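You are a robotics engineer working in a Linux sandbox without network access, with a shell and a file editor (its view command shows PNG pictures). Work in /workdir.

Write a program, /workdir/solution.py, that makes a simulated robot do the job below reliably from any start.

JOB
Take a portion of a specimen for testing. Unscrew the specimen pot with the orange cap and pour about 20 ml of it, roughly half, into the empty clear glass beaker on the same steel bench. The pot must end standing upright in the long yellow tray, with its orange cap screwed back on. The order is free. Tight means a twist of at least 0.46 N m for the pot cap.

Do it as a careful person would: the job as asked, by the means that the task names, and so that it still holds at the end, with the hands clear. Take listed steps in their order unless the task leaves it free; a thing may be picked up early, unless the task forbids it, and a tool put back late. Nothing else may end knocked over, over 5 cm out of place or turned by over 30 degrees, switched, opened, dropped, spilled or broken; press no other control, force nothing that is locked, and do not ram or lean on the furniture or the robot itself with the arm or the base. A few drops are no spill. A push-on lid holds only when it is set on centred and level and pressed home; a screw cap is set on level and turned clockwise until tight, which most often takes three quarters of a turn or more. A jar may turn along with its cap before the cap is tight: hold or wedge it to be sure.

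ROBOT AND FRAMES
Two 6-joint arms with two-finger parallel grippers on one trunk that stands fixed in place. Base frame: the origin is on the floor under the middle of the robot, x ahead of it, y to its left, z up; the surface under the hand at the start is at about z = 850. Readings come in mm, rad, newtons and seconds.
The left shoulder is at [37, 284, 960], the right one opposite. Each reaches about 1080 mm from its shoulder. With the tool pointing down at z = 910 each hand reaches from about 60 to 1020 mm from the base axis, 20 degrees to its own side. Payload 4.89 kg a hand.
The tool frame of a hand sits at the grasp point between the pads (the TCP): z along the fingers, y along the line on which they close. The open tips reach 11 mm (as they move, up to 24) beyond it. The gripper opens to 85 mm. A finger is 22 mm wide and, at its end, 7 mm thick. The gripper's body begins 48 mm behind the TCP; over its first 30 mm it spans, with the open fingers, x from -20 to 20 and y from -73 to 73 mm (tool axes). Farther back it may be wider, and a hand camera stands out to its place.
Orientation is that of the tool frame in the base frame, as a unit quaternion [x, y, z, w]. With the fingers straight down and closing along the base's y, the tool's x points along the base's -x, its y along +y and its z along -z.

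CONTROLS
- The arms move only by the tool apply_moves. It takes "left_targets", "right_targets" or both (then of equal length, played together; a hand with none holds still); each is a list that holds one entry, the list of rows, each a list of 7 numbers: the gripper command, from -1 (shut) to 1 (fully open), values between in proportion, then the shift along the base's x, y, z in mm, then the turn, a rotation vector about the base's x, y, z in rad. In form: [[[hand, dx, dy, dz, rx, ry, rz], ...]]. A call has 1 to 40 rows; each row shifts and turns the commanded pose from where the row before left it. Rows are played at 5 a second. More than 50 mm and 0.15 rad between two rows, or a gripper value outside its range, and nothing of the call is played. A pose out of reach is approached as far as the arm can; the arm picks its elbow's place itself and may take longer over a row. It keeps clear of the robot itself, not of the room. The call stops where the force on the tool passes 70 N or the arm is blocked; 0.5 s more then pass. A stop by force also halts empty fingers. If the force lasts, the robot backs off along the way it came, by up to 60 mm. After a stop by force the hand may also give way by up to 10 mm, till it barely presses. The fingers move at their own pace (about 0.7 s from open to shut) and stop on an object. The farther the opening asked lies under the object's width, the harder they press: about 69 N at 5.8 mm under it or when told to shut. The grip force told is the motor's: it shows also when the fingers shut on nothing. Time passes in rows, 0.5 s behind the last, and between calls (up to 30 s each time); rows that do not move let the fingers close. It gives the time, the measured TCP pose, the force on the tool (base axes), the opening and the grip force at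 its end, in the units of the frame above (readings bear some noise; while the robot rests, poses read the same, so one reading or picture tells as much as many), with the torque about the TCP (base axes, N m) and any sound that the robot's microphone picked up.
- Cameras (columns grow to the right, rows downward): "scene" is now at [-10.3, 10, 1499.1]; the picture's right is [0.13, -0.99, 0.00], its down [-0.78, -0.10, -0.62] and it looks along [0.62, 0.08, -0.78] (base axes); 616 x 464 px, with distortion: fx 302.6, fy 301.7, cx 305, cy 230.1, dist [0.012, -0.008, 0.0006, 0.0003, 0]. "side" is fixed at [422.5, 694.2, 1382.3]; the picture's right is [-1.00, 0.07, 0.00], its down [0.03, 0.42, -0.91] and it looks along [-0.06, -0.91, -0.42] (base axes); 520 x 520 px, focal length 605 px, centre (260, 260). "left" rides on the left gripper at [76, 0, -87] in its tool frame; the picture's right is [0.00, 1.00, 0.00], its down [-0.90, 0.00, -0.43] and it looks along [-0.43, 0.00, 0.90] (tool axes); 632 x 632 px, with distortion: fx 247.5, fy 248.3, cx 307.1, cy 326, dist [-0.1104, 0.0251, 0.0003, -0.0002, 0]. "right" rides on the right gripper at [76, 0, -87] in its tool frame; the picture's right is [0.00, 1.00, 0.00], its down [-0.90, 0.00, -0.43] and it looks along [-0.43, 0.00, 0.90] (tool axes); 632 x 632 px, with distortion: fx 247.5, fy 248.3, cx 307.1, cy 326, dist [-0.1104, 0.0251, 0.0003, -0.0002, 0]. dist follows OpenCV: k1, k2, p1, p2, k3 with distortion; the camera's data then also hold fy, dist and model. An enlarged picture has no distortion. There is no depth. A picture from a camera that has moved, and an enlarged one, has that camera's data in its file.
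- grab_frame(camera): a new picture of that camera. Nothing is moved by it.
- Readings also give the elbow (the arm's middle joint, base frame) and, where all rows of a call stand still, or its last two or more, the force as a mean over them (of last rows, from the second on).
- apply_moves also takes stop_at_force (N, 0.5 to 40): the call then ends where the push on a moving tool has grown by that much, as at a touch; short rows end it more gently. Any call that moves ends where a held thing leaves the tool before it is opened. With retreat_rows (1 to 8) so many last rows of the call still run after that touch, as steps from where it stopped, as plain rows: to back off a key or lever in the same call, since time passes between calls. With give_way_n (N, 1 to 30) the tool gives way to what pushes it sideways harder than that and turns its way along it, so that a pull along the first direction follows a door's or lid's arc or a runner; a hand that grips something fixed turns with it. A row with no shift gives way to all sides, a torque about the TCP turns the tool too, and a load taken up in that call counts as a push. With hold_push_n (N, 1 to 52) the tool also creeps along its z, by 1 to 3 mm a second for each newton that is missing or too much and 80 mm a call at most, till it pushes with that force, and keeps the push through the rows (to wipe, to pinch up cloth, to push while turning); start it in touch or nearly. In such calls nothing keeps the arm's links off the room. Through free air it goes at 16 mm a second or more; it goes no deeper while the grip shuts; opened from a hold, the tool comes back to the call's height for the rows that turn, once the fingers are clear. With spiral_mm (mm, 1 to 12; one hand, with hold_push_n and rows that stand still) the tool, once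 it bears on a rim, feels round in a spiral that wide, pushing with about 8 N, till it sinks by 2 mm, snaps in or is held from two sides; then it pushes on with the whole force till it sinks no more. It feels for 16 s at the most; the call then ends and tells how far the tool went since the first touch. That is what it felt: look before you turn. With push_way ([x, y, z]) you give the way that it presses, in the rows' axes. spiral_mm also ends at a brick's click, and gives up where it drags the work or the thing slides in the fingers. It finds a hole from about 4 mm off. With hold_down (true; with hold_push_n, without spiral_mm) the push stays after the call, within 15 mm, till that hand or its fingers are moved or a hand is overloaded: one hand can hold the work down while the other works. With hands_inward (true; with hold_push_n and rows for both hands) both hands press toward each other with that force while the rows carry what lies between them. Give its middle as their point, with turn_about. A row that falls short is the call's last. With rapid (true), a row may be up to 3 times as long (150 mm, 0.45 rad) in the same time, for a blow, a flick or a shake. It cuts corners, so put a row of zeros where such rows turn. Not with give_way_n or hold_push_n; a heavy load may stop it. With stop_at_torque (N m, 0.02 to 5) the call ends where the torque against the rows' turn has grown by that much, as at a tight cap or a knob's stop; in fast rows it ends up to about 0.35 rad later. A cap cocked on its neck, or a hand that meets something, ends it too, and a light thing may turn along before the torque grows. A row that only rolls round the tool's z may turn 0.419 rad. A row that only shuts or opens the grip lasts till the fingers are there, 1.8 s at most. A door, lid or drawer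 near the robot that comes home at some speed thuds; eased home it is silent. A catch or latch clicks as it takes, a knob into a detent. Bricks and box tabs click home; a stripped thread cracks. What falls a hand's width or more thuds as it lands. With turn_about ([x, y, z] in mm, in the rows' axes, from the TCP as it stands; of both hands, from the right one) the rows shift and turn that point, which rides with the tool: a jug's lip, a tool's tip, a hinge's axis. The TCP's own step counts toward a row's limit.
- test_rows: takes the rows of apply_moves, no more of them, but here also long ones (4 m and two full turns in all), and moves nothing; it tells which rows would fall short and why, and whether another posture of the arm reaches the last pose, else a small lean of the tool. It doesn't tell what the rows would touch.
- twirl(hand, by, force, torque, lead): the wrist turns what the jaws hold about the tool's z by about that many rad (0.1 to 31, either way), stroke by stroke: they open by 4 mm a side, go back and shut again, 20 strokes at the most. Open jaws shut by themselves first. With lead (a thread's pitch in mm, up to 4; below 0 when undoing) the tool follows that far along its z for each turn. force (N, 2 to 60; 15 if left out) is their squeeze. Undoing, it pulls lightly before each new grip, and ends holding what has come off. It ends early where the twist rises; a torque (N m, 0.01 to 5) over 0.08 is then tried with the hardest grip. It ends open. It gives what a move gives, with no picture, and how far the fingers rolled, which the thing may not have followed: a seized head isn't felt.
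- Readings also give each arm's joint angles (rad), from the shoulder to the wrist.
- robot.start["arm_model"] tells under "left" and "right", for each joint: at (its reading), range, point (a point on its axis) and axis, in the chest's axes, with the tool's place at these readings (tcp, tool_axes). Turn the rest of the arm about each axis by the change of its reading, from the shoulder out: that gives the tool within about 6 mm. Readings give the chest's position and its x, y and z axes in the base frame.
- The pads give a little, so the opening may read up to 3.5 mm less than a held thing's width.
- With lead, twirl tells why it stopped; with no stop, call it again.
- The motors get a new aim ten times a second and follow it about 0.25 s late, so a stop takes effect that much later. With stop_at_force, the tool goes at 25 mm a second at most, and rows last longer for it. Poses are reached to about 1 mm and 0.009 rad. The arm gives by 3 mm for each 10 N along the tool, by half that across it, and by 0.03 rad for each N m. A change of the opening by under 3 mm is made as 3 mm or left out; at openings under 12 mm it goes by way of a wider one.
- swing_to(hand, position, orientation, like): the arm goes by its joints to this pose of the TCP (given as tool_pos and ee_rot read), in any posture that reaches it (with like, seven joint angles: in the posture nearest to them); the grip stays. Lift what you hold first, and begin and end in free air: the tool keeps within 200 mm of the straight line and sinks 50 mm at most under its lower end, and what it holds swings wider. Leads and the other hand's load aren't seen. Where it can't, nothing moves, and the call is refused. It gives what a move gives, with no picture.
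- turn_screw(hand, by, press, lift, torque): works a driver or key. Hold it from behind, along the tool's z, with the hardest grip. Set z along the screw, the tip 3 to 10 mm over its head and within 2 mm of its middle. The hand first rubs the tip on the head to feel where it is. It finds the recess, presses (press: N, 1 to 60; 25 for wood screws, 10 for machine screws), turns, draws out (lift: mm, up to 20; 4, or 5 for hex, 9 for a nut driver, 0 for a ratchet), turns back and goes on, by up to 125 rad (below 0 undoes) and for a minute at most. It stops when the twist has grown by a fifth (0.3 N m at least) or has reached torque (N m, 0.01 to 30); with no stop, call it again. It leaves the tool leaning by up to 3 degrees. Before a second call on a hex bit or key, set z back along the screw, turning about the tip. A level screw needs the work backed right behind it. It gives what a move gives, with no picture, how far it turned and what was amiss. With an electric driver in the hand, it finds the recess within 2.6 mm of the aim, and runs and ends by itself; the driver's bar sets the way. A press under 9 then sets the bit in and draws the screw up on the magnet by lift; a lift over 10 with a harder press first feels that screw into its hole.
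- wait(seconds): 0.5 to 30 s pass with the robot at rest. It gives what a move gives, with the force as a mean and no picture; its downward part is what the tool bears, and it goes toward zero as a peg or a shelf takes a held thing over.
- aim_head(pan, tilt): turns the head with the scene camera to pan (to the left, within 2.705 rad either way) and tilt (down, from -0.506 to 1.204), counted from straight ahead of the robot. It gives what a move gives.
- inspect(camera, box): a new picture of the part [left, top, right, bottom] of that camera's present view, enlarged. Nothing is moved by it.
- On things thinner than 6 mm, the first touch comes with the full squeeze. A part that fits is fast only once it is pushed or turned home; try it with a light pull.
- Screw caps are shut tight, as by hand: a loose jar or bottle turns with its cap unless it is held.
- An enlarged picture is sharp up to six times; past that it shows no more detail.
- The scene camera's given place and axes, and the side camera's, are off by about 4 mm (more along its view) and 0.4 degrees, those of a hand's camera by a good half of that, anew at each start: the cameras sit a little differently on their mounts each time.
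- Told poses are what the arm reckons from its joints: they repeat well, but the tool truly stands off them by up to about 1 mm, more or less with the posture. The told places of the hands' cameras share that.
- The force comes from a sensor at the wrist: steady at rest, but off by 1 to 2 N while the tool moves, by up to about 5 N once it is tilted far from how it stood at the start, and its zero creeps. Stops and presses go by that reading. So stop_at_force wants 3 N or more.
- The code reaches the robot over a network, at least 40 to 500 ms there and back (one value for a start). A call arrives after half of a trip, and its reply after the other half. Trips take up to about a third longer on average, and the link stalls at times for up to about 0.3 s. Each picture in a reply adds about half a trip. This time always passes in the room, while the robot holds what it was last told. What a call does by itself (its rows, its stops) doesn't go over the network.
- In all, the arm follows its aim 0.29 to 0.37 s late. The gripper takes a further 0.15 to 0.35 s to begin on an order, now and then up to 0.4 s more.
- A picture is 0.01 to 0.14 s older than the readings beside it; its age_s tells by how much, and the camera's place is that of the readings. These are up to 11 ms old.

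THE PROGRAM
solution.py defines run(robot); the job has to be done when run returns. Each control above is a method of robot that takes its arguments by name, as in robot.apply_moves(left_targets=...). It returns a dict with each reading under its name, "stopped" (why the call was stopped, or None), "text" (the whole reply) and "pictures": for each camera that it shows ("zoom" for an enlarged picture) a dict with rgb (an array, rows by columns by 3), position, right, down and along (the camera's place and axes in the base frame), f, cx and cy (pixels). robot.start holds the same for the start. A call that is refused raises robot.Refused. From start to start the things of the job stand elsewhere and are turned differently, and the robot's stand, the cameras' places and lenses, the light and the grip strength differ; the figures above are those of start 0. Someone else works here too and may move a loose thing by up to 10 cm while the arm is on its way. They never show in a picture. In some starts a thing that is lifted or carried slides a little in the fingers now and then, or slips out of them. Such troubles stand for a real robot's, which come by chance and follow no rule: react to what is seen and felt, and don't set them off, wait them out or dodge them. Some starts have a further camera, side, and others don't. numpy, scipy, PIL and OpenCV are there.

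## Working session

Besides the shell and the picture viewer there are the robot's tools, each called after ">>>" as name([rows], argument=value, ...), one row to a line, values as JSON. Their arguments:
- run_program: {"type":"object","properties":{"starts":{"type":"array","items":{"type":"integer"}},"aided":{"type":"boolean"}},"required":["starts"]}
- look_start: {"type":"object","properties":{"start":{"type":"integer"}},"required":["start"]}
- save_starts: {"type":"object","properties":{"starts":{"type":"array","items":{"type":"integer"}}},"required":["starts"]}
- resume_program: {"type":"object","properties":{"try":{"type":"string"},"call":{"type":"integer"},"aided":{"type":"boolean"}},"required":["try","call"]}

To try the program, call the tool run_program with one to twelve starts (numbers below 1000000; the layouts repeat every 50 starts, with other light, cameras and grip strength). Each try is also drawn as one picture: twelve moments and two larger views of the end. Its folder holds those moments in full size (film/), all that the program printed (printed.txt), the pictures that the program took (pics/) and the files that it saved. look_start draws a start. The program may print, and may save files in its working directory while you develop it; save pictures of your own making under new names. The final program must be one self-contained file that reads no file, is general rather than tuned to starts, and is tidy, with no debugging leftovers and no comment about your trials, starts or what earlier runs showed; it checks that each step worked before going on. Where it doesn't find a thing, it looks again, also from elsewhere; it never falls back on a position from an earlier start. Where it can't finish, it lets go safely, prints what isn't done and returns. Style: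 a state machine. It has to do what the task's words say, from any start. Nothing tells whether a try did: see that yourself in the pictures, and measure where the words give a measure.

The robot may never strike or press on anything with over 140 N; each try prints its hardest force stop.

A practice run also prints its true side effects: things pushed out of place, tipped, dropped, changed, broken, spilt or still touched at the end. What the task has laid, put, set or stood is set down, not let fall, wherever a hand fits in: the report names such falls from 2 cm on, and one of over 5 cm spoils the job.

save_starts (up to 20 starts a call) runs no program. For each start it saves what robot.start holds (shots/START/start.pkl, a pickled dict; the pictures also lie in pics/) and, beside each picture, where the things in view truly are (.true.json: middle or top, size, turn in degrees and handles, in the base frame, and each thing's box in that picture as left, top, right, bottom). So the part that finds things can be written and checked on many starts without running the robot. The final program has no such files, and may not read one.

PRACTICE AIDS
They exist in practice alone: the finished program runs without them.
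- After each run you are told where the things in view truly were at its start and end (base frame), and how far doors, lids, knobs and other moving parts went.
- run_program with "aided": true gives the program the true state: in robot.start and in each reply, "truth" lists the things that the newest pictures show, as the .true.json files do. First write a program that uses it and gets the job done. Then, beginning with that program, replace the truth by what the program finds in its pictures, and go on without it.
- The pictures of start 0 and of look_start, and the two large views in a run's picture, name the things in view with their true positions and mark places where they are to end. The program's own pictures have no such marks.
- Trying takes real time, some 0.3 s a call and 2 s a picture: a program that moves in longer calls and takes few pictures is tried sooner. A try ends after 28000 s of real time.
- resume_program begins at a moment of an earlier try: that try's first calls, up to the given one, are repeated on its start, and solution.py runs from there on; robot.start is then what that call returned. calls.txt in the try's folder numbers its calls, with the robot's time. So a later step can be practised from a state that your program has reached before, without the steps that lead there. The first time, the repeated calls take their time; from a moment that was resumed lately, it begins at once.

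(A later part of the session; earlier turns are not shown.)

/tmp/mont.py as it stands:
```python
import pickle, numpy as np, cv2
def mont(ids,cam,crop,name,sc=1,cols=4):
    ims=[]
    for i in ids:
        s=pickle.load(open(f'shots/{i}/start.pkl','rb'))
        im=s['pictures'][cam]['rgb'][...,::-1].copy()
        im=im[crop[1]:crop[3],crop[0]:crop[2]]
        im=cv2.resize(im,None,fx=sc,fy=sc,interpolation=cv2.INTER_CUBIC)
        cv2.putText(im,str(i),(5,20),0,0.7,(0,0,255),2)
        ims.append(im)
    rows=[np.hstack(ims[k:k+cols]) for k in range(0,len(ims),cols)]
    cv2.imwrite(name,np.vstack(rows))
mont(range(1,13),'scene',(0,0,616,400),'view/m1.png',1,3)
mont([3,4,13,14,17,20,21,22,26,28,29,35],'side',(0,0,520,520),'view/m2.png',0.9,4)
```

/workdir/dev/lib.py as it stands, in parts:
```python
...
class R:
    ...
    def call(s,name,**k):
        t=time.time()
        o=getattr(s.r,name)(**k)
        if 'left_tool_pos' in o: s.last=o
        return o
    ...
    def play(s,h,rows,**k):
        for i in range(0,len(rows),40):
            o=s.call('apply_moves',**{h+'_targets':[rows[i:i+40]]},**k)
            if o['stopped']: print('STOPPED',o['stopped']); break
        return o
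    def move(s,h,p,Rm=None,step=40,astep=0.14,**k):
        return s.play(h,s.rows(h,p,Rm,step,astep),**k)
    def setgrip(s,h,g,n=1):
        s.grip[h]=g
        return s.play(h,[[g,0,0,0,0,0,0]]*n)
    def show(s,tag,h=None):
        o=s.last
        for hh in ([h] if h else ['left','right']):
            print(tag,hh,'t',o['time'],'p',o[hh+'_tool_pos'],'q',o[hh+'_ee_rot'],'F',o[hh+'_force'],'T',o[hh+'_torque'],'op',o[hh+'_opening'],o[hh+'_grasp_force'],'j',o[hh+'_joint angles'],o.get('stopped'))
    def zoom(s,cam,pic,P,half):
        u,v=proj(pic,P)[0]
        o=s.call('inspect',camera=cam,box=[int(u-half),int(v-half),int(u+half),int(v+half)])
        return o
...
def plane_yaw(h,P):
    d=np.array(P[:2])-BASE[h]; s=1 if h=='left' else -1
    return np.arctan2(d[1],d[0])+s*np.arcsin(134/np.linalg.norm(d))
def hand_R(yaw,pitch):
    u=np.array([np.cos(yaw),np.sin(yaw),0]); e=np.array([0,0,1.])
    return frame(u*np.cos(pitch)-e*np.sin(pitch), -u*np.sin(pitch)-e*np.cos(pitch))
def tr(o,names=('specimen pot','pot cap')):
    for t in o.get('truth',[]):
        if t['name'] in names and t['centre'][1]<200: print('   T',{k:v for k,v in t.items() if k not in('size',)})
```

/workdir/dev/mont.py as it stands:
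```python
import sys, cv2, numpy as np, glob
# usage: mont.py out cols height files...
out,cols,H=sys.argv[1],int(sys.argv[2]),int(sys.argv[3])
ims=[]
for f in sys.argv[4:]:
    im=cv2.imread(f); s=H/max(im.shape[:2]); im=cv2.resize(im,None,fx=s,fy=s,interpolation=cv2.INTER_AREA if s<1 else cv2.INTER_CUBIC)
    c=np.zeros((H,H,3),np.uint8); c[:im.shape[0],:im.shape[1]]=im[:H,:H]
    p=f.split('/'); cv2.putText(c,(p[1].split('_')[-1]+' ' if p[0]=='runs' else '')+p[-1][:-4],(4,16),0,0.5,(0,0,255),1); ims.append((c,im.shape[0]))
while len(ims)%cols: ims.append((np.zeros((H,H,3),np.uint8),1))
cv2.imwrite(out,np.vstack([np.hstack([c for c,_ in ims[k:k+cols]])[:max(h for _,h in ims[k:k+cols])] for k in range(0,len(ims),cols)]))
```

View /workdir/view/a.png

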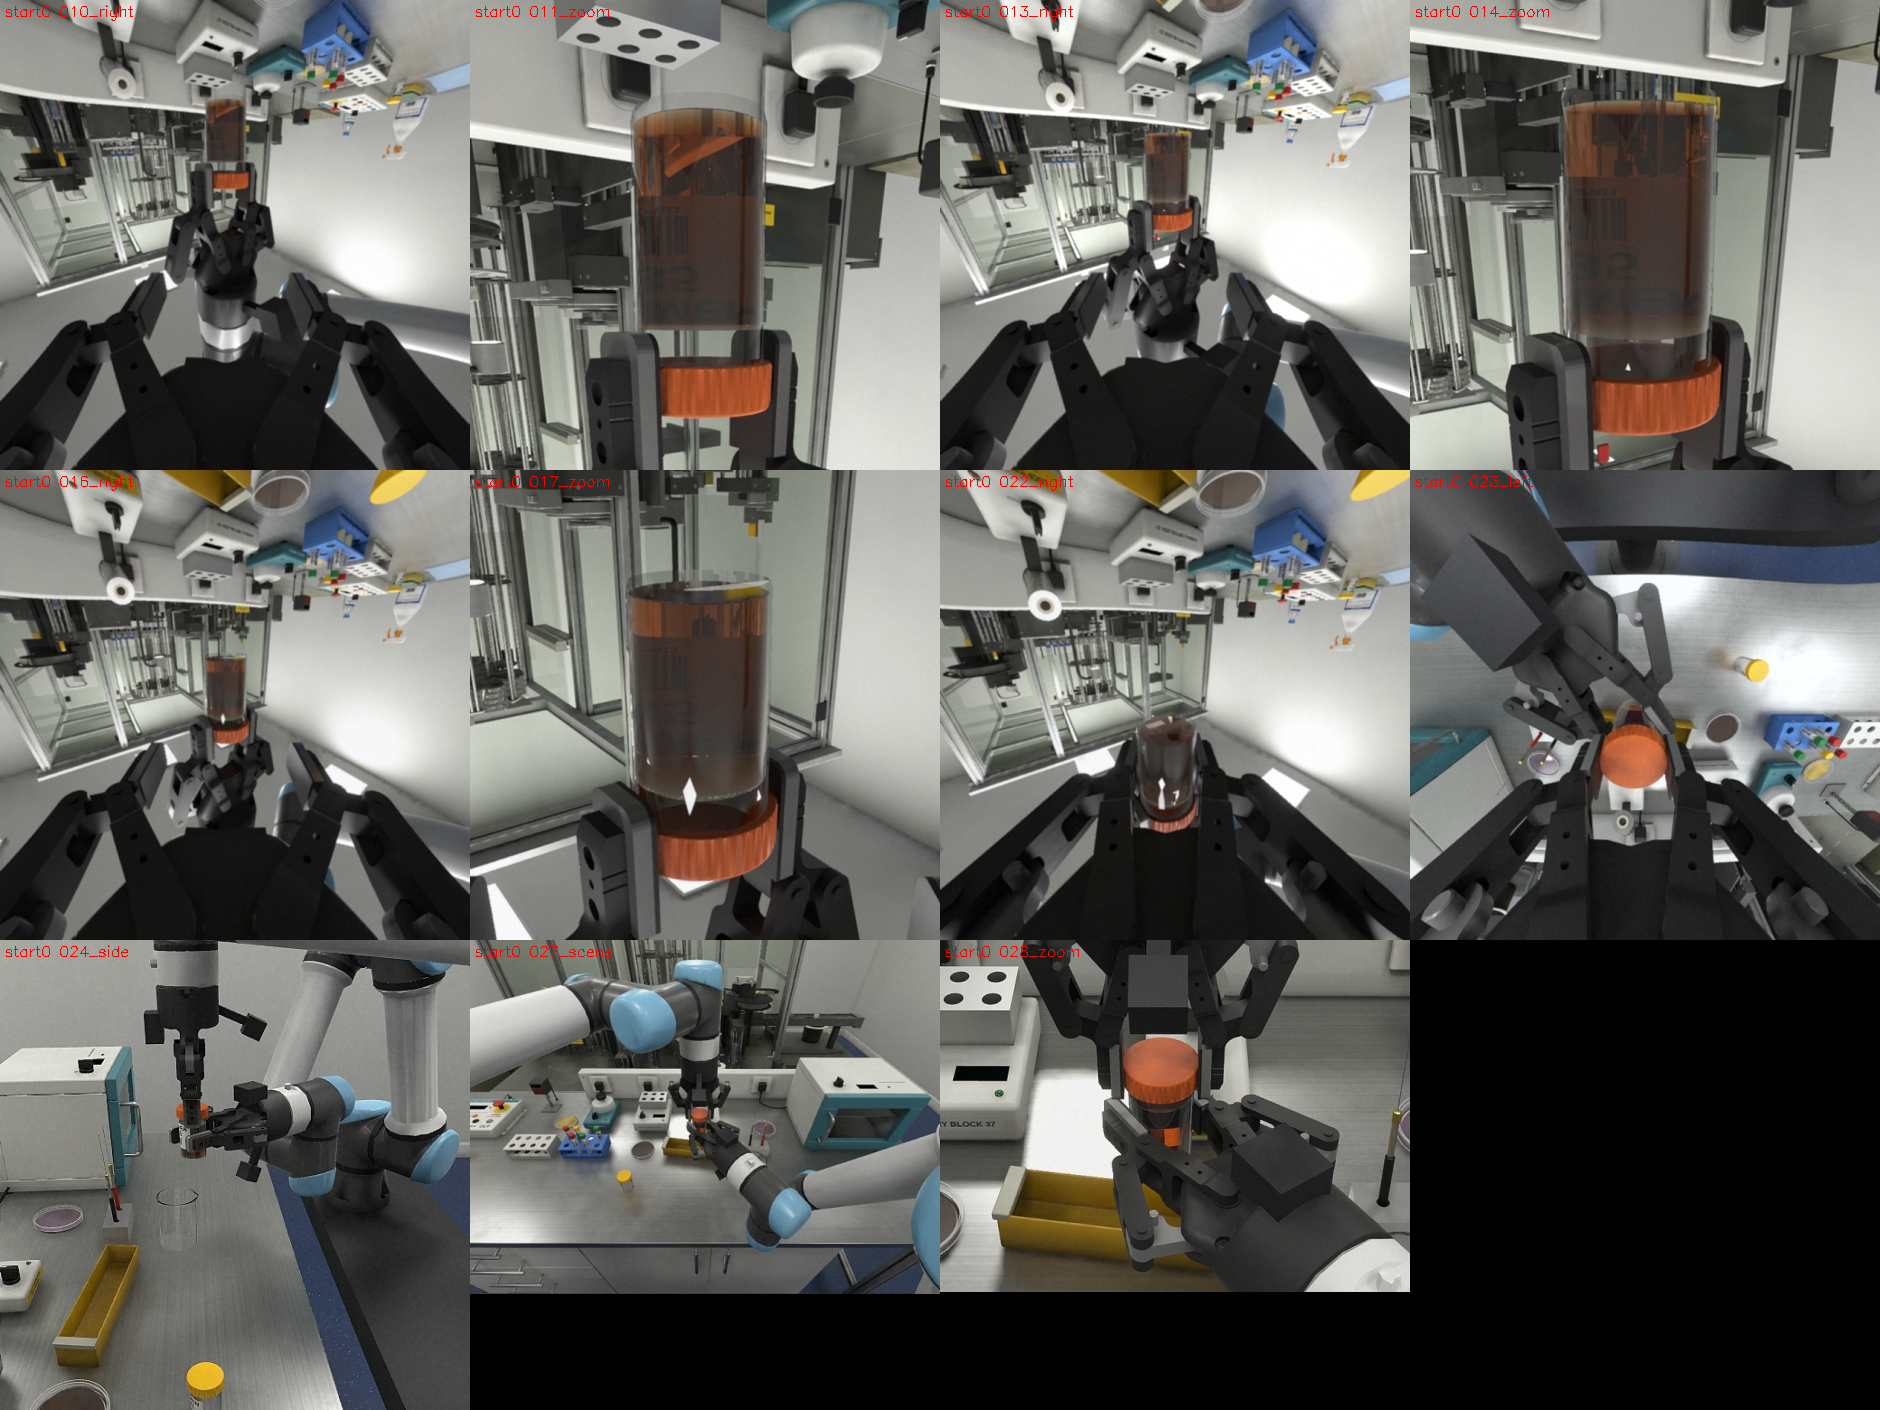

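```bash
cd /workdir; cat runs/004_start0/calls.txt | tail -9; cat > dev/e3.py <<'E'
def run(robot):
    r=R(robot)
    r.grip={'left':-1,'right':-1}
    r.show('start')
    print(robot.start['text'].split('\n')[-6:])
    for k in range(14):
        o=r.play('left',[[-1,0,0,0,0,0,0.1]]*2 if k<2 else [[-1,0,0,0.05,0,0,0.15]]*2)
        print(k,o['left_joint angles'][-1],o['left_tool_pos'],o['left_force'],o['left_torque'],o['right_torque'],o['left_opening'],[l for l in o['text'].split('\n') if 'allow' in l or 'sound' in l or 'hear' in l])
        if k%3==0: tr(r.call('grab_frame',camera='left'))
E
cat dev/lib.py dev/e3.py > solution.py; python3 - <<'E'
import cv2,numpy as np
d='runs/004_start0/pics/'
ims=[cv2.imread(d+f)[::-1,::-1][60:560,150:480] for f in('011_zoom.png','014_zoom.png')]
cv2.imwrite('view/a.png',cv2.resize(np.hstack(ims),None,fx=2,fy=2,interpolation=cv2.INTER_CUBIC))
E
```

```text
16 17.7 s apply_moves
17 19.4 s apply_moves
18 21.4 s apply_moves
19 21.5 s grab_frame
20 21.8 s grab_frame
21 22.0 s grab_frame
22 23.4 s aim_head
23 23.6 s grab_frame
24 23.8 s inspect
```

View /workdir/view/a.png

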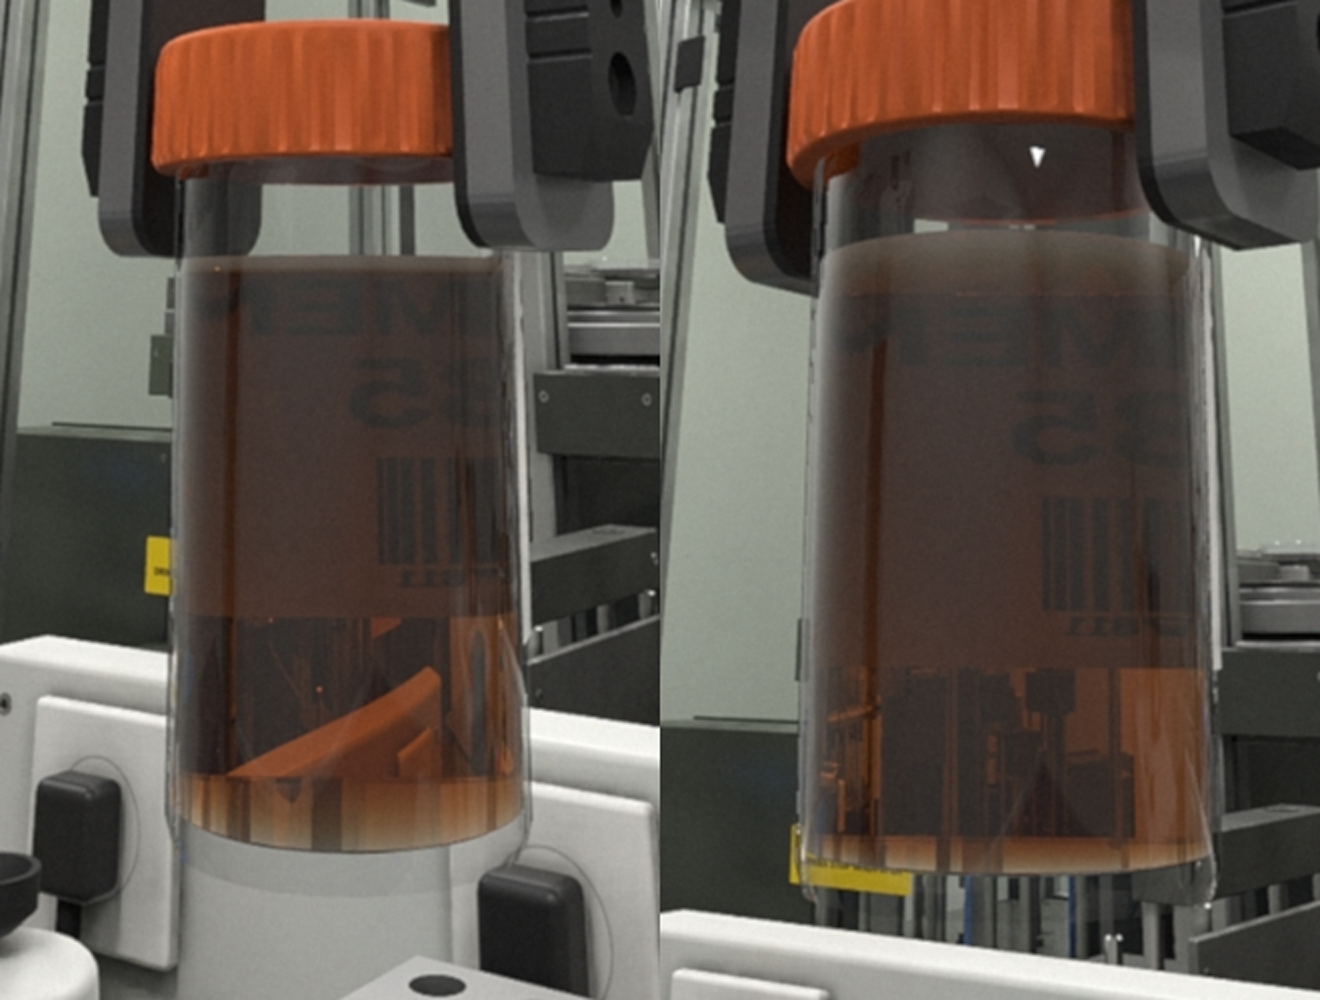

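>>> resume_program(try="004_start0", call=18, aided=true)

```text
start 0: the program ran to its end; ended at 38 s after 19 calls; force stops 0; side effects: reject is still touched; reject/cap is still touched; picture: runs/005_start0/film.png
truly, at the start (base frame, mm): specimen pot middle [445.0, 50.0, 884.0], turned 90.0 degrees; lab beaker middle [463.0, -171.0, 897.0], turned -1.0 degrees; drip tray top [574.0, 14.0, 854.0], turned -99.0 degrees; pot cap middle [425.0, 230.0, 915.0], turned 90.0 degrees; incubator switch middle [650.0, -450.0, 1111.0], turned to 0.0 degrees (shut 0.0, open 90.0); wire loop middle [581.0, -222.0, 960.0], turned 90.0 degrees; wire loop middle [581.0, -178.0, 960.0], turned 90.0 degrees; tube cap middle [603.0, 366.0, 948.0], turned -66.0 degrees; tube cap middle [567.0, 402.0, 948.0], turned -99.0 degrees; specimen pot middle [425.0, 230.0, 884.0], turned 90.0 degrees; pot cap middle [445.0, 50.0, 915.0], turned 90.0 degrees; petri dish lid middle [585.0, 215.0, 861.0], turned -65.0 degrees; tube cap middle [567.0, 438.0, 948.0], turned -110.0 degrees; sample tube middle [603.0, 366.0, 903.0], turned -66.0 degrees; chocolate agar dish middle [585.0, 215.0, 857.0], turned -65.0 degrees; tube cap middle [603.0, 438.0, 948.0], turned -77.0 degrees
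truly, at the end (base frame, mm): specimen pot middle [432.0, 2.0, 1126.0], turned 106.0 degrees; lab beaker middle [463.0, -171.0, 897.0], turned -1.0 degrees; drip tray top [574.0, 14.0, 854.0], turned -99.0 degrees; pot cap middle [432.0, 3.0, 1158.0], turned -128.0 degrees; wire loop middle [581.0, -178.0, 960.0], turned 90.0 degrees; yellow drip tray middle [574.0, 15.0, 871.0], turned -99.0 degrees; pot cap middle [425.0, 230.0, 915.0], turned 90.0 degrees; wire loop middle [581.0, -222.0, 960.0], turned 90.0 degrees; specimen pot middle [425.0, 230.0, 884.0], turned 90.0 degrees; loop stand middle [575.0, -200.0, 872.0], turned -90.0 degrees; steriliser switch middle [715.0, -20.0, 897.0], turned to 0.0 degrees (shut 0.0, open 90.0); petri dish lid middle [585.0, 215.0, 861.0], turned -65.0 degrees; chocolate agar dish middle [585.0, 215.0, 857.0], turned -65.0 degrees; loop steriliser middle [770.0, -30.0, 936.0], turned -90.0 degrees; block heater switch middle [722.0, 236.0, 911.0], turned to 0.0 degrees (shut 0.0, open 90.0); tube cap middle [603.0, 366.0, 948.0], turned -66.0 degrees
truly, parts that move: incubator switch turns from 0 (shut) to 90 (open) degrees: 0 at the start, 0 to 0 on the way, 0 at the end; steriliser switch turns from 0 (shut) to 90 (open) degrees: 0 at the start, 0 to 0 on the way, 0 at the end; block heater switch turns from 0 (shut) to 90 (open) degrees: 0 at the start, 0 to 0 on the way, 0 at the end
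tre': [430.0, -1.0, 1125.0], 'yaw': 106.0, 'tilt': 0, 'foot_top_z': [1091.0, 1159.0]}
   T {'name': 'pot cap', 'centre': [430.0, -1.0, 1156.0], 'yaw': 147.0, 'tilt': 0, 'foot_top_z': [1150.0, 1163.0]}
4 1.908 [429.9, -0.6, 1165.4] [-3.6, 0.9, -0.2] [-0.04, 0.17, -0.04] [-0.45, 0.71, 0.53] 41.1 ["left joints allow a turn about the tool's z of: [4.887, -1.047]"]
5 2.204 [429.9, -0.5, 1165.5] [-3.9, 0.7, -0.6] [-0.03, 0.15, -0.06] [-0.45, 0.71, 0.49] 41.1 ["left joints allow a turn about the tool's z of: [5.236, -0.698]"]
6 2.505 [429.8, -0.6, 1165.8] [-3.6, 1.4, -0.4] [-0.11, 0.18, -0.05] [-0.46, 0.72, 0.46] 41.1 ["left joints allow a turn about the tool's z of: [5.411, -0.524]"]
   T {'name': 'specimen pot', 'centre': [430.0, -1.0, 1125.0], 'yaw': 106.0, 'tilt': 0, 'foot_top_z': [1091.0, 1160.0]}
   T {'name': 'pot cap', 'centre': [430.0, -1.0, 1157.0], 'yaw': -161.0, 'tilt': 0, 'foot_top_z': [1150.0, 1164.0]}
7 2.803 [429.5, -0.4, 1166.0] [-3.6, 0.8, -0.4] [-0.04, 0.17, -0.06] [-0.45, 0.72, 0.47] 41.1 ["left joints allow a turn about the tool's z of: [5.76, -0.175]"]
8 3.06 [429.9, 0.0, 1166.2] [-4.0, 0.5, 0.4] [-0.06, 0.17, -0.05] [-0.52, 0.78, 0.47] 41.1 ["left joints allow a turn about the tool's z of: [6.109, 0.0]"]
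9 3.065 [430.7, 0.7, 1166.0] [-5.3, -2.6, -1.8] [0.01, 0.2, -0.05] [-0.72, 0.9, 0.51] 41.1 ["left joints allow a turn about the tool's z of: [6.109, 0.0]"]
   T {'name': 'specimen pot', 'centre': [431.0, 0.0, 1125.0], 'yaw': 106.0, 'tilt': 1, 'foot_top_z': [1091.0, 1160.0]}
   T {'name': 'pot cap', 'centre': [431.0, 0.0, 1157.0], 'yaw': -129.0, 'tilt': 1, 'foot_top_z': [1151.0, 1164.0]}
10 3.063 [430.9, 1.0, 1165.8] [-5.9, -3.2, -0.6] [0.02, 0.16, -0.06] [-0.74, 0.91, 0.49] 41.1 ["left joints allow a turn about the tool's z of: [6.109, 0.0]"]
11 3.065 [431.7, 2.3, 1165.7] [-8.3, -6.2, -0.8] [0.02, 0.07, -0.06] [-0.83, 1.05, 0.47] 41.1 ["left joints allow a turn about the tool's z of: [6.109, 0.0]"]
12 3.065 [432.0, 2.6, 1166.0] [-9.1, -7.1, -1.6] [-0.03, 0.07, -0.05] [-0.85, 1.09, 0.51] 41.1 ["left joints allow a turn about the tool's z of: [6.109, 0.0]"]
   T {'name': 'specimen pot', 'centre': [432.0, 2.0, 1125.0], 'yaw': 106.0, 'tilt': 1, 'foot_top_z': [1091.0, 1160.0]}
   T {'name': 'pot cap', 'centre': [432.0, 2.0, 1157.0], 'yaw': -128.0, 'tilt': 1, 'foot_top_z': [1150.0, 1164.0]}
13 3.067 [431.9, 3.4, 1166.2] [-8.8, -9.1, -2.0] [0.09, 0.05, -0.05] [-1.02, 1.11, 0.5] 41.1 ["left joints allow a turn about the tool's z of: [6.109, 0.0]"]
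```

```bash
cd /workdir; head -12 runs/005_start0/printed.txt | cut -c1-260; cat runs/005_start0/calls.txt | head -3; tail -2 runs/005_start0/calls.txt
```

```text
start left t 21.4 p [430.4, 0.4, 1164.8] q [0.0, 1.0, 0.001, 0.0] F [-0.5, 1.8, -0.9] T [-0.04, 0.01, 0.0] op 41.1 68.7 j [0.606, 0.124, 0.0, 1.382, 1.506, 1.573, 0.607] None
start right t 21.4 p [430.3, 0.1, 1120.8] q [-0.211, 0.674, 0.213, 0.675] F [3.7, -2.3, 5.4] T [-0.46, 0.67, 0.43] op 34.4 68.2 j [0.606, 0.288, 0.0, 2.374, 4.234, 1.569, 0.003] None
['right_joint angles: [0.606, 0.288, 0.0, 2.374, 4.234, 1.569, 0.003]', 'right_elbow: [155.0, -346.0, 1367.8]', "right joints allow a turn about the tool's z of: [2.967, -2.967]", 'chest position: [-0.1, 0.1, 960.1]', 'chest axes: [[1.0, 0.0, 0.0], [0.0, 1.0, 
0 0.794 [429.6, -0.9, 1164.7] [-3.4, 1.1, 0.0] [-0.11, 0.13, -0.37] [-0.5, 0.83, 0.78] 41.1 ["left joints allow a turn about the tool's z of: [3.84, -2.094]"]
   T {'name': 'specimen pot', 'centre': [429.0, -1.0, 1125.0], 'yaw': 100.0, 'tilt': 0, 'foot_top_z': [1091.0, 1159.0]}
   T {'name': 'pot cap', 'centre': [430.0, -1.0, 1156.0], 'yaw': 101.0, 'tilt': 0, 'foot_top_z': [1149.0, 1163.0]}
1 0.983 [429.7, -0.2, 1164.6] [-2.5, 0.2, -0.4] [-0.04, 0.13, -0.86] [-0.47, 0.72, 1.39] 41.1 ["left joints allow a turn about the tool's z of: [4.014, -1.92]"]
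2 1.299 [430.0, -0.5, 1164.8] [-2.7, 0.8, -0.3] [-0.05, 0.17, -0.24] [-0.49, 0.79, 0.69] 41.1 ["left joints allow a turn about the tool's z of: [4.363, -1.745]"]
3 1.606 [429.9, -0.4, 1165.0] [-3.9, 1.3, 0.2] [-0.11, 0.13, -0.04] [-0.46, 0.73, 0.55] 41.1 ["left joints allow a turn about the tool's z of: [4.538, -1.396]"]
   T {'name': 'specimen pot', 'centre': [430.0, -1.0, 1125.0], 'yaw': 106.0, 'tilt': 0, 'foot_top_z': [1091.0, 1159.0]}
   T {'name': 'pot cap', 'centre': [430.0, -1.0, 1156.0], 'yaw': 147.0, 'tilt': 0, 'foot_top_z': [1150.0, 1163.0]}
4 1.908 [429.9, -0.6, 1165.4] [-3.6, 0.9, -0.2] [-0.04, 0.17, -0.04] [-0.45, 0.71, 0.53] 41.1 ["left joints allow a turn about the tool's z of: [4.887, -1.047]"]
1 2.2 s apply_moves
2 3.5 s apply_moves
3 5.5 s apply_moves
36 36.9 s grab_frame
37 37.9 s apply_moves
```

```bash
cd /workdir; cat >> dev/lib.py <<'E'
def pc(o):
    s=''
    for t in o.get('truth',[]):
        if t['name'] in ('specimen pot','pot cap') and (t['centre'][1]<200 or t['centre'][2]>940): s+=' %s%s y%d t%d z%s'%(t['name'][:4],[int(v) for v in t['centre']],t['yaw'],t['tilt'],[int(v) for v in t['foot_top_z']])
    return s
import builtins
LOG=open('log.txt','w')
def print(*a):
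    builtins.print(*a,file=LOG,flush=True)
E
cat > dev/e3.py <<'E'
def run(robot):
    r=R(robot)
    r.grip={'left':-1,'right':-1}
    r.call('grab_frame',camera='side')
    r.setgrip('left',0.25)
    o=r.play('left',[[0.25,0,0,0,0,0,-0.35]]*10); r.show('back','left')
    r.setgrip('left',-1); print(pc(r.last))
    for k in range(28):
        a=0.04 if k<10 else 0.3
        o=r.play('left',[[-1,0,0,a*3/6.28+(0.1 if k>12 else 0),0,0,a]])
        print(k,o['left_joint angles'][-1],o['left_tool_pos'][2],o['left_force'],o['left_torque'][2],o['right_torque'][2],o['right_opening'],pc(o),o['stopped'], [l for l in o['text'].split('\n') if 'sound' in l or 'hear' in l])
E
cat dev/lib.py dev/e3.py > solution.py
```

```text
(no output)
```

>>> resume_program(try="004_start0", call=18, aided=true)

```text
start 0: the program ran to its end; ended at 55 s after 32 calls; force stops 0; side effects: reject is still touched; reject/cap is still touched; picture: runs/006_start0/film.png
truly, at the start (base frame, mm): specimen pot middle [445.0, 50.0, 884.0], turned 90.0 degrees; lab beaker middle [463.0, -171.0, 897.0], turned -1.0 degrees; drip tray top [574.0, 14.0, 854.0], turned -99.0 degrees; pot cap middle [425.0, 230.0, 915.0], turned 90.0 degrees; incubator switch middle [650.0, -450.0, 1111.0], turned to 0.0 degrees (shut 0.0, open 90.0); wire loop middle [581.0, -222.0, 960.0], turned 90.0 degrees; wire loop middle [581.0, -178.0, 960.0], turned 90.0 degrees; tube cap middle [603.0, 366.0, 948.0], turned -66.0 degrees; tube cap middle [567.0, 402.0, 948.0], turned -99.0 degrees; specimen pot middle [425.0, 230.0, 884.0], turned 90.0 degrees; pot cap middle [445.0, 50.0, 915.0], turned 90.0 degrees; petri dish lid middle [585.0, 215.0, 861.0], turned -65.0 degrees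; tube cap middle [567.0, 438.0, 948.0], turned -110.0 degrees; sample tube middle [603.0, 366.0, 903.0], turned -66.0 degrees; chocolate agar dish middle [585.0, 215.0, 857.0], turned -65.0 degrees; tube cap middle [603.0, 438.0, 948.0], turned -77.0 degrees
truly, at the end (base frame, mm): specimen pot middle [430.0, 0.0, 1125.0], turned 106.0 degrees; lab beaker middle [463.0, -171.0, 897.0], turned -1.0 degrees; drip tray top [574.0, 14.0, 854.0], turned -99.0 degrees; pot cap middle [430.0, 0.0, 1159.0], turned 62.0 degrees; wire loop middle [581.0, -178.0, 960.0], turned 90.0 degrees; yellow drip tray middle [574.0, 15.0, 871.0], turned -99.0 degrees; pot cap middle [425.0, 230.0, 915.0], turned 90.0 degrees; wire loop middle [581.0, -222.0, 960.0], turned 90.0 degrees; specimen pot middle [425.0, 230.0, 884.0], turned 90.0 degrees; loop stand middle [575.0, -200.0, 872.0], turned -90.0 degrees; steriliser switch middle [715.0, -20.0, 897.0], turned to 0.0 degrees (shut 0.0, open 90.0); petri dish lid middle [585.0, 215.0, 861.0], turned -65.0 degrees; chocolate agar dish middle [585.0, 215.0, 857.0], turned -65.0 degrees; loop steriliser middle [770.0, -30.0, 936.0], turned -90.0 degrees; block heater switch middle [722.0, 236.0, 911.0], turned to 0.0 degrees (shut 0.0, open 90.0); tube cap middle [603.0, 366.0, 948.0], turned -66.0 degrees
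truly, parts that move: incubator switch turns from 0 (shut) to 90 (open) degrees: 0 at the start, 0 to 0 on the way, 0 at the end; steriliser switch turns from 0 (shut) to 90 (open) degrees: 0 at the start, 0 to 0 on the way, 0 at the end; block heater switch turns from 0 (shut) to 90 (open) degrees: 0 at the start, 0 to 0 on the way, 0 at the end
```

```bash
cd /workdir; ls runs/006_start0; cat runs/006_start0/log.txt
```

```text
calls.txt
film
film.png
log.txt
pics
printed.txt
solution.py
back left t 25.8 p [430.4, 0.2, 1164.7] q [0.984, -0.179, 0.0, -0.001] F [0.3, 0.4, -0.6] T [-0.08, 0.04, -0.01] op 52.9 0.0 j [0.607, 0.126, 0.0, 1.382, 1.504, 1.573, -2.894] None
 spec[430, 0, 1125] y90 t0 z[1091, 1160] pot [430, 0, 1156] y90 t0 z[1149, 1163]
0 -2.869 1165.0 [-0.1, 0.8, -0.2] -0.45 0.91 34.4  spec[430, 0, 1125] y91 t0 z[1091, 1160] pot [430, 0, 1156] y91 t0 z[1149, 1163] None []
1 -2.834 1164.8 [-1.3, 2.2, -0.1] -0.69 1.11 34.4  spec[430, 0, 1125] y93 t0 z[1091, 1159] pot [430, 0, 1156] y93 t0 z[1149, 1163] None []
2 -2.791 1164.7 [-2.6, 0.9, -0.4] -0.61 1.05 34.4  spec[430, 0, 1125] y95 t0 z[1091, 1159] pot [430, 0, 1156] y96 t0 z[1149, 1162] None []
3 -2.754 1164.7 [-3.1, 0.7, 0.0] -0.5 0.92 34.0  spec[430, 0, 1125] y98 t0 z[1091, 1159] pot [430, 0, 1156] y98 t0 z[1149, 1162] None []
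4 -2.704 1164.9 [-2.8, 0.4, 0.4] -0.35 0.85 34.0  spec[429, 0, 1125] y100 t0 z[1091, 1159] pot [430, 0, 1156] y101 t0 z[1149, 1162] None []
5 -2.655 1164.9 [-3.5, 0.5, -0.2] -0.18 0.63 33.3  spec[430, 0, 1125] y103 t0 z[1091, 1159] pot [430, 0, 1156] y104 t0 z[1149, 1162] None []
6 -2.63 1164.9 [-3.5, 0.6, 0.0] -0.58 1.02 33.3  spec[429, 0, 1125] y105 t0 z[1091, 1159] pot [430, 0, 1156] y105 t0 z[1149, 1162] None []
7 -2.599 1164.8 [-2.8, 1.0, -0.2] -0.74 1.18 33.3  spec[430, 0, 1125] y106 t1 z[1091, 1159] pot [430, 0, 1156] y107 t0 z[1149, 1162] None []
8 -2.56 1164.8 [-3.2, 1.0, -0.1] -0.87 1.36 32.9  spec[430, 0, 1125] y107 t0 z[1091, 1159] pot [430, 0, 1156] y109 t0 z[1149, 1162] None []
9 -2.524 1164.8 [-3.4, 1.0, -0.7] -0.87 1.32 32.9  spec[430, 0, 1125] y107 t0 z[1091, 1159] pot [430, 0, 1156] y111 t0 z[1149, 1162] None []
10 -2.201 1165.1 [-2.8, 0.7, 0.3] -0.24 0.68 32.9  spec[430, 0, 1125] y106 t0 z[1091, 1159] pot [430, 0, 1156] y130 t0 z[1149, 1163] None []
11 -1.89 1165.4 [-2.0, 1.1, 0.3] -0.05 0.47 32.9  spec[429, 0, 1125] y106 t0 z[1091, 1159] pot [430, 0, 1156] y147 t0 z[1150, 1163] None []
12 -1.595 1165.2 [-3.8, 0.6, -0.2] -0.05 0.48 32.9  spec[430, 0, 1125] y106 t0 z[1091, 1159] pot [430, 0, 1156] y164 t0 z[1150, 1163] None []
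13 -1.297 1165.4 [-4.0, 1.2, 0.1] -0.05 0.42 32.9  spec[430, -1, 1125] y106 t0 z[1091, 1159] pot [430, -1, 1157] y-179 t0 z[1150, 1163] None []
14 -0.995 1165.7 [-4.1, 0.6, 0.0] -0.06 0.47 32.9  spec[430, 0, 1125] y106 t0 z[1091, 1159] pot [430, 0, 1157] y-161 t0 z[1150, 1163] None []
15 -0.693 1165.8 [-4.2, 1.6, 0.0] -0.07 0.45 32.9  spec[430, 0, 1125] y106 t0 z[1091, 1159] pot [430, 0, 1157] y-144 t0 z[1150, 1164] None []
16 -0.394 1166.0 [-4.3, 0.5, 0.5] -0.04 0.47 32.9  spec[430, 0, 1125] y106 t0 z[1091, 1159] pot [430, 0, 1157] y-127 t0 z[1151, 1164] None []
17 -0.089 1166.1 [-4.7, 1.4, 1.1] -0.06 0.44 32.9  spec[430, 0, 1125] y106 t0 z[1091, 1159] pot [430, -1, 1157] y-109 t0 z[1151, 1164] None []
18 0.206 1166.5 [-4.8, 0.9, 0.6] -0.05 0.49 32.9  spec[430, 0, 1125] y106 t0 z[1091, 1159] pot [430, 0, 1157] y-93 t0 z[1151, 1164] None []
19 0.51 1166.7 [-4.6, 0.8, 0.4] -0.04 0.48 32.9  spec[430, 0, 1125] y106 t0 z[1091, 1159] pot [430, 0, 1158] y-75 t0 z[1151, 1164] None []
20 0.808 1166.8 [-4.8, 0.3, 0.0] -0.05 0.48 32.9  spec[430, 0, 1125] y106 t0 z[1091, 1159] pot [430, 0, 1158] y-58 t0 z[1151, 1164] None []
21 1.107 1167.0 [-4.7, 0.6, 0.3] -0.05 0.48 32.9  spec[430, 0, 1125] y106 t0 z[1091, 1159] pot [430, 0, 1158] y-41 t0 z[1151, 1165] None []
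22 1.407 1167.0 [-4.0, 0.1, 0.2] -0.05 0.41 32.9  spec[430, 0, 1125] y106 t0 z[1091, 1159] pot [430, 0, 1158] y-24 t0 z[1151, 1165] None []
23 1.709 1167.2 [-4.1, 0.6, 0.0] -0.06 0.38 32.9  spec[430, 0, 1125] y106 t0 z[1091, 1159] pot [430, 0, 1158] y-6 t0 z[1152, 1165] None []
24 2.007 1167.4 [-4.3, 0.1, 0.2] -0.04 0.41 32.9  spec[430, 0, 1125] y106 t0 z[1091, 1159] pot [430, 0, 1159] y11 t0 z[1152, 1165] None []
25 2.309 1167.7 [-3.3, 0.2, 0.1] -0.01 0.44 32.9  spec[430, 0, 1125] y106 t0 z[1091, 1159] pot [430, 0, 1159] y28 t0 z[1152, 1165] None []
26 2.611 1167.7 [-2.8, 0.3, -0.2] -0.03 0.39 32.9  spec[430, 0, 1125] y106 t0 z[1091, 1159] pot [430, 0, 1159] y45 t0 z[1152, 1165] None []
27 2.911 1167.7 [-3.1, 0.6, -0.3] -0.01 0.39 32.9  spec[430, 0, 1125] y106 t0 z[1091, 1159] pot [430, 0, 1159] y62 t0 z[1152, 1165] None []
```

```bash
cd /workdir; cat > dev/e4.py <<'E'
def run(robot):
    r=R(robot)
    r.grip={'left':-1,'right':-1}
    pl,Rl=r.pose('left'); pr,Rr=r.pose('right')
    r.call('grab_frame',camera='side')
    o=r.move('left',pl+[0,0,20],step=4,stop_at_force=8); r.show('lift','left'); print(pc(o))
    o=r.move('left',pl+[0,0,60])
    r.call('grab_frame',camera='left')
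    o=r.move('left',pl+[0,200,60])
    B=np.array([463,-171,945.])
    a=plane_yaw('right',B); u=np.array([np.cos(a),np.sin(a),0])
    lip=np.array([-38.2,0,17])
    def pose(th,extra=0):
        Rm=hand_R(a,np.radians(th))
        L=B-10*u+[0,0,68*np.cos(np.radians(th))+10+extra]
        return L-Rm@lip,Rm
    r.move('right',*pose(25,110),step=20,astep=0.06); r.show('25','right')
    r.call('grab_frame',camera='right')
    r.move('right',*pose(38),step=15,astep=0.04); r.show('38','right')
    r.call('grab_frame',camera='right')
    o=r.call('aim_head',pan=-0.3,tilt=0.85)
    sp=r.call('grab_frame',camera='scene')['pictures']['scene']
    for th in (50,60,70):
        r.move('right',*pose(th),step=5,astep=0.02); r.show(str(th),'right'); print(pc(r.last), r.last['text'].split('\n')[-2:])
        r.zoom('scene',sp,B,50)
    r.call('wait',seconds=3)
    r.call('grab_frame',camera='right'); r.call('grab_frame',camera='side')
    r.move('right',*pose(38),step=10,astep=0.06)
    r.move('right',*pose(25,110),step=20,astep=0.06)
    r.move('right',pr,Rr,step=20,astep=0.06); r.move('right',pr,Rr)
    r.zoom('scene',sp,B-[0,0,60],40)
    r.move('left',pl+[0,0,60],Rl); r.move('left',pl+[0,0,15],Rl); r.show('back'); print(pc(r.last))
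    o=r.move('left',pl+[0,0,-6],Rl,step=2,stop_at_force=4); r.show('touch'); print(pc(r.last))
    for k in range(19):
        o=r.play('left',[[-1,0,0,-0.3*3/6.28,0,0,-0.3]],stop_at_torque=0.5)
        print(k,o['left_joint angles'][-1],o['left_tool_pos'][2],o['left_force'],o['left_torque'][2],o['right_torque'][2],o['right_opening'],pc(o),o['stopped'], [l for l in o['text'].split('\n') if 'sound' in l or 'hear' in l])
        if o['stopped']: break
E
cat dev/lib.py dev/e4.py > solution.py
```

```text
(no output)
```

>>> resume_program(try="006_start0", call=50, aided=true)

```text
start 0: the program ran to its end; ended at 113 s after 47 calls; force stops 0; side effects: reject is still touched; reject/cap is still touched; picture: runs/007_start0/film.png
truly, at the start (base frame, mm): specimen pot middle [445.0, 50.0, 884.0], turned 90.0 degrees; lab beaker middle [463.0, -171.0, 897.0], turned -1.0 degrees; drip tray top [574.0, 14.0, 854.0], turned -99.0 degrees; pot cap middle [425.0, 230.0, 915.0], turned 90.0 degrees; incubator switch middle [650.0, -450.0, 1111.0], turned to 0.0 degrees (shut 0.0, open 90.0); wire loop middle [581.0, -222.0, 960.0], turned 90.0 degrees; wire loop middle [581.0, -178.0, 960.0], turned 90.0 degrees; tube cap middle [603.0, 366.0, 948.0], turned -66.0 degrees; tube cap middle [567.0, 402.0, 948.0], turned -99.0 degrees; specimen pot middle [425.0, 230.0, 884.0], turned 90.0 degrees; pot cap middle [445.0, 50.0, 915.0], turned 90.0 degrees; petri dish lid middle [585.0, 215.0, 861.0], turned -65.0 degrees; tube cap middle [567.0, 438.0, 948.0], turned -110.0 degrees; sample tube middle [603.0, 366.0, 903.0], turned -66.0 degrees; chocolate agar dish middle [585.0, 215.0, 857.0], turned -65.0 degrees; tube cap middle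 [603.0, 438.0, 948.0], turned -77.0 degrees
truly, at the end (base frame, mm): specimen pot middle [423.0, -5.0, 1127.0], turned 107.0 degrees; lab beaker middle [463.0, -171.0, 897.0], turned -1.0 degrees; drip tray top [574.0, 14.0, 854.0], turned -99.0 degrees; pot cap middle [431.0, 0.0, 1175.0], turned 92.0 degrees; wire loop middle [581.0, -178.0, 960.0], turned 90.0 degrees; yellow drip tray middle [574.0, 15.0, 871.0], turned -99.0 degrees; pot cap middle [425.0, 230.0, 915.0], turned 90.0 degrees; wire loop middle [581.0, -222.0, 960.0], turned 90.0 degrees; specimen pot middle [425.0, 230.0, 884.0], turned 90.0 degrees; loop stand middle [575.0, -200.0, 872.0], turned -90.0 degrees; steriliser switch middle [715.0, -20.0, 897.0], turned to 0.0 degrees (shut 0.0, open 90.0); petri dish lid middle [585.0, 215.0, 861.0], turned -65.0 degrees; chocolate agar dish middle [585.0, 215.0, 857.0], turned -65.0 degrees; loop steriliser middle [770.0, -30.0, 936.0], turned -90.0 degrees; block heater switch middle [722.0, 236.0, 911.0], turned to 0.0 degrees (shut 0.0, open 90.0); tube cap middle [603.0, 366.0, 948.0], turned -66.0 degrees
truly, parts that move: incubator switch turns from 0 (shut) to 90 (open) degrees: 0 at the start, 0 to 0 on the way, 0 at the end; steriliser switch turns from 0 (shut) to 90 (open) degrees: 0 at the start, 0 to 0 on the way, 0 at the end; block heater switch turns from 0 (shut) to 90 (open) degrees: 0 at the start, 0 to 0 on the way, 0 at the end
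```

```bash
cd /workdir; d=runs/007_start0; cut -c1-250 $d/log.txt; python3 dev/mont.py view/a.png 4 470 $(ls $d/pics/*.png | grep -v 000_)
```

```text
lift left t 57.0 p [430.7, -0.2, 1187.9] q [0.913, -0.408, 0.0, 0.001] F [0.0, 0.3, -0.7] T [-0.04, 0.0, -0.01] op 41.1 67.1 j [0.606, 0.129, 0.0, 1.316, 1.447, 1.569, 2.906] None
 spec[429, 0, 1125] y106 t0 z[1091, 1159] pot [430, 0, 1179] y62 t0 z[1173, 1186]
25 right t 63.1 p [423.5, -181.2, 1099.3] q [-0.114, 0.836, 0.073, 0.532] F [2.3, 0.1, 3.5] T [-0.17, 0.61, 0.08] op 32.9 68.8 j [0.264, -0.374, 0.0, 2.618, 3.377, 1.564, -0.002] None
38 right t 65.7 p [417.8, -184.2, 988.7] q [-0.122, 0.89, 0.057, 0.435] F [2.2, 0.0, 3.2] T [-0.14, 0.57, 0.1] op 32.9 68.7 j [0.262, -0.169, 0.0, 2.697, 3.437, 1.566, -0.009] None
50 right t 70.5 p [414.6, -184.2, 988.1] q [-0.125, 0.931, 0.045, 0.341] F [1.6, 0.1, 2.6] T [-0.11, 0.44, 0.03] op 32.9 69.2 j [0.269, -0.293, 0.0, 2.585, 2.991, 1.573, 0.002] None
 spec[416, -184, 994] y93 t48 z[955, 1033] pot [431, 200, 1219] y62 t0 z[1212, 1225] ['chest axes: [[1.0, 0.0, 0.0], [0.0, 1.0, 0.0], [0.0, 0.0, 1.0]]', 'head pan, tilt: [-0.302, 0.848]']
60 right t 73.4 p [412.8, -183.8, 984.3] q [-0.127, 0.958, 0.037, 0.254] F [0.8, 0.5, 2.4] T [-0.13, 0.29, -0.01] op 32.9 69.1 j [0.267, -0.307, 0.0, 2.475, 2.688, 1.566, 0.003] None
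 spec[416, -183, 990] y95 t58 z[954, 1027] pot [431, 200, 1219] y62 t0 z[1212, 1225] ['chest axes: [[1.0, 0.0, 0.0001], [0.0, 1.0, 0.0], [-0.0001, 0.0, 1.0]]', 'head pan, tilt: [-0.302, 0.848]']
70 right t 76.2 p [413.2, -184.6, 981.8] q [-0.13, 0.976, 0.021, 0.173] F [0.2, -0.5, 1.7] T [0.02, 0.14, 0.02] op 32.9 68.8 j [0.271, -0.272, 0.0, 2.361, 2.44, 1.576, 0.003] None
 spec[417, -183, 987] y98 t68 z[954, 1020] pot [431, 200, 1218] y62 t0 z[1212, 1225] ['chest axes: [[1.0, 0.0, 0.0], [0.0, 1.0, 0.0], [0.0, 0.0, 1.0]]', 'head pan, tilt: [-0.302, 0.848]']
back left t 92.3 p [430.8, 0.5, 1184.8] q [0.915, -0.404, 0.0, 0.002] F [0.8, 0.3, 3.7] T [-0.15, 0.02, 0.01] op 41.1 65.0 j [0.604, 0.127, 0.0, 1.328, 1.456, 1.566, 2.911] None
back right t 92.3 p [430.3, 1.1, 1119.7] q [-0.21, 0.676, 0.214, 0.673] F [3.4, -0.6, 6.0] T [-0.44, 0.67, 0.49] op 32.9 69.0 j [0.607, 0.288, 0.0, 2.372, 4.229, 1.569, 0.007] None
 spec[422, -5, 1129] y107 t4 z[1093, 1164] pot [431, 1, 1176] y58 t0 z[1170, 1183]
STOPPED stopped in row 4 (left hand): the force on the tool changed by as much as was asked; the commanded pose now lies on the row's line, as far along as the tool got
touch left t 93.7 p [431.3, -0.2, 1184.5] q [0.915, -0.404, 0.0, 0.001] F [0.3, 0.5, 1.2] T [-0.08, 0.04, 0.0] op 41.1 65.3 j [0.606, 0.131, 0.0, 1.325, 1.454, 1.569, 2.913] stopped in row 4 (left hand): the force on the tool changed by as much as wa
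touch right t 93.7 p [431.1, 0.5, 1119.4] q [-0.208, 0.674, 0.216, 0.675] F [3.6, -1.2, 5.9] T [-0.48, 0.74, 0.47] op 32.9 68.9 j [0.606, 0.295, 0.0, 2.37, 4.241, 1.569, 0.009] stopped in row 4 (left hand): the force on the tool changed by as much as
 spec[423, -5, 1128] y107 t5 z[1093, 1164] pot [431, 0, 1176] y58 t0 z[1169, 1183]
0 2.615 1184.2 [-0.3, 0.2, 0.2] 0.0 0.4 32.9  spec[423, -5, 1128] y107 t5 z[1092, 1164] pot [430, 0, 1176] y41 t0 z[1169, 1182] None []
1 2.313 1184.4 [-0.1, -0.4, 0.7] 0.02 0.42 32.9  spec[423, -5, 1128] y107 t5 z[1092, 1164] pot [431, 1, 1176] y24 t0 z[1169, 1183] None []
2 2.016 1184.1 [-1.0, -0.9, 3.1] 0.02 0.37 32.9  spec[423, -5, 1128] y107 t5 z[1092, 1163] pot [431, 0, 1176] y7 t1 z[1169, 1182] None []
3 1.712 1184.1 [-1.6, -0.4, 2.1] 0.01 0.4 32.9  spec[423, -5, 1127] y107 t5 z[1092, 1163] pot [431, 0, 1176] y-11 t0 z[1169, 1182] None []
4 1.412 1182.9 [-0.4, 0.6, -0.5] -0.01 0.43 32.9  spec[423, -5, 1128] y107 t5 z[1093, 1164] pot [432, 1, 1174] y-28 t0 z[1168, 1181] None []
5 1.115 1183.1 [0.3, 0.2, -0.5] -0.01 0.46 32.9  spec[423, -5, 1128] y107 t5 z[1092, 1164] pot [432, 0, 1175] y-45 t0 z[1168, 1181] None []
6 0.815 1183.9 [1.1, -0.1, 1.8] 0.01 0.43 32.9  spec[422, -5, 1128] y107 t5 z[1092, 1163] pot [432, 0, 1175] y-62 t0 z[1169, 1182] None []
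7 0.517 1184.1 [0.5, 0.9, 3.0] 0.01 0.45 32.9  spec[423, -5, 1128] y107 t5 z[1092, 1163] pot [432, 0, 1176] y-79 t0 z[1169, 1182] None []
8 0.209 1184.2 [0.8, -0.1, 2.5] 0.03 0.4 32.9  spec[422, -5, 1128] y107 t5 z[1092, 1163] pot [431, 0, 1176] y-97 t1 z[1169, 1182] None []
9 -0.091 1184.0 [1.3, -0.1, 2.6] 0.03 0.41 32.9  spec[422, -5, 1128] y107 t5 z[1092, 1163] pot [431, 0, 1175] y-114 t1 z[1169, 1182] None []
10 -0.386 1183.6 [0.9, -1.1, 3.2] 0.04 0.42 32.9  spec[423, -5, 1128] y107 t5 z[1092, 1163] pot [431, -1, 1175] y-131 t0 z[1169, 1182] None []
11 -0.689 1183.6 [-0.7, -1.7, 2.9] 0.05 0.39 32.9  spec[423, -5, 1127] y107 t5 z[1092, 1163] pot [431, -1, 1175] y-148 t0 z[1169, 1182] None []
12 -0.99 1184.0 [-1.6, -0.5, 3.3] 0.03 0.36 32.9  spec[423, -5, 1127] y107 t4 z[1092, 1163] pot [431, -1, 1176] y-165 t0 z[1169, 1182] None []
13 -1.293 1183.6 [-1.1, -1.7, 4.0] 0.04 0.36 32.9  spec[423, -5, 1127] y107 t4 z[1092, 1163] pot [430, -1, 1175] y177 t0 z[1169, 1182] None []
14 -1.59 1183.5 [-1.3, -2.6, 4.4] 0.07 0.34 32.9  spec[423, -5, 1127] y107 t4 z[1092, 1163] pot [430, -1, 1175] y160 t1 z[1168, 1182] None []
15 -1.892 1182.3 [0.2, 0.0, -0.4] 0.0 0.45 32.9  spec[423, -5, 1128] y107 t5 z[1093, 1164] pot [431, 0, 1174] y143 t0 z[1167, 1180] None []
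16 -2.19 1182.4 [-0.3, 0.3, -0.5] -0.01 0.41 32.9  spec[423, -5, 1128] y107 t5 z[1092, 1164] pot [431, 0, 1174] y126 t0 z[1167, 1181] None []
17 -2.491 1183.3 [1.6, -0.7, 1.7] 0.0 0.32 32.9  spec[423, -5, 1127] y107 t5 z[1091, 1163] pot [432, 0, 1175] y109 t0 z[1168, 1181] None []
18 -2.787 1183.9 [1.6, 0.1, 3.9] 0.01 0.28 32.9  spec[423, -5, 1127] y107 t5 z[1092, 1163] pot [431, 0, 1175] y92 t0 z[1169, 1182] None []
```

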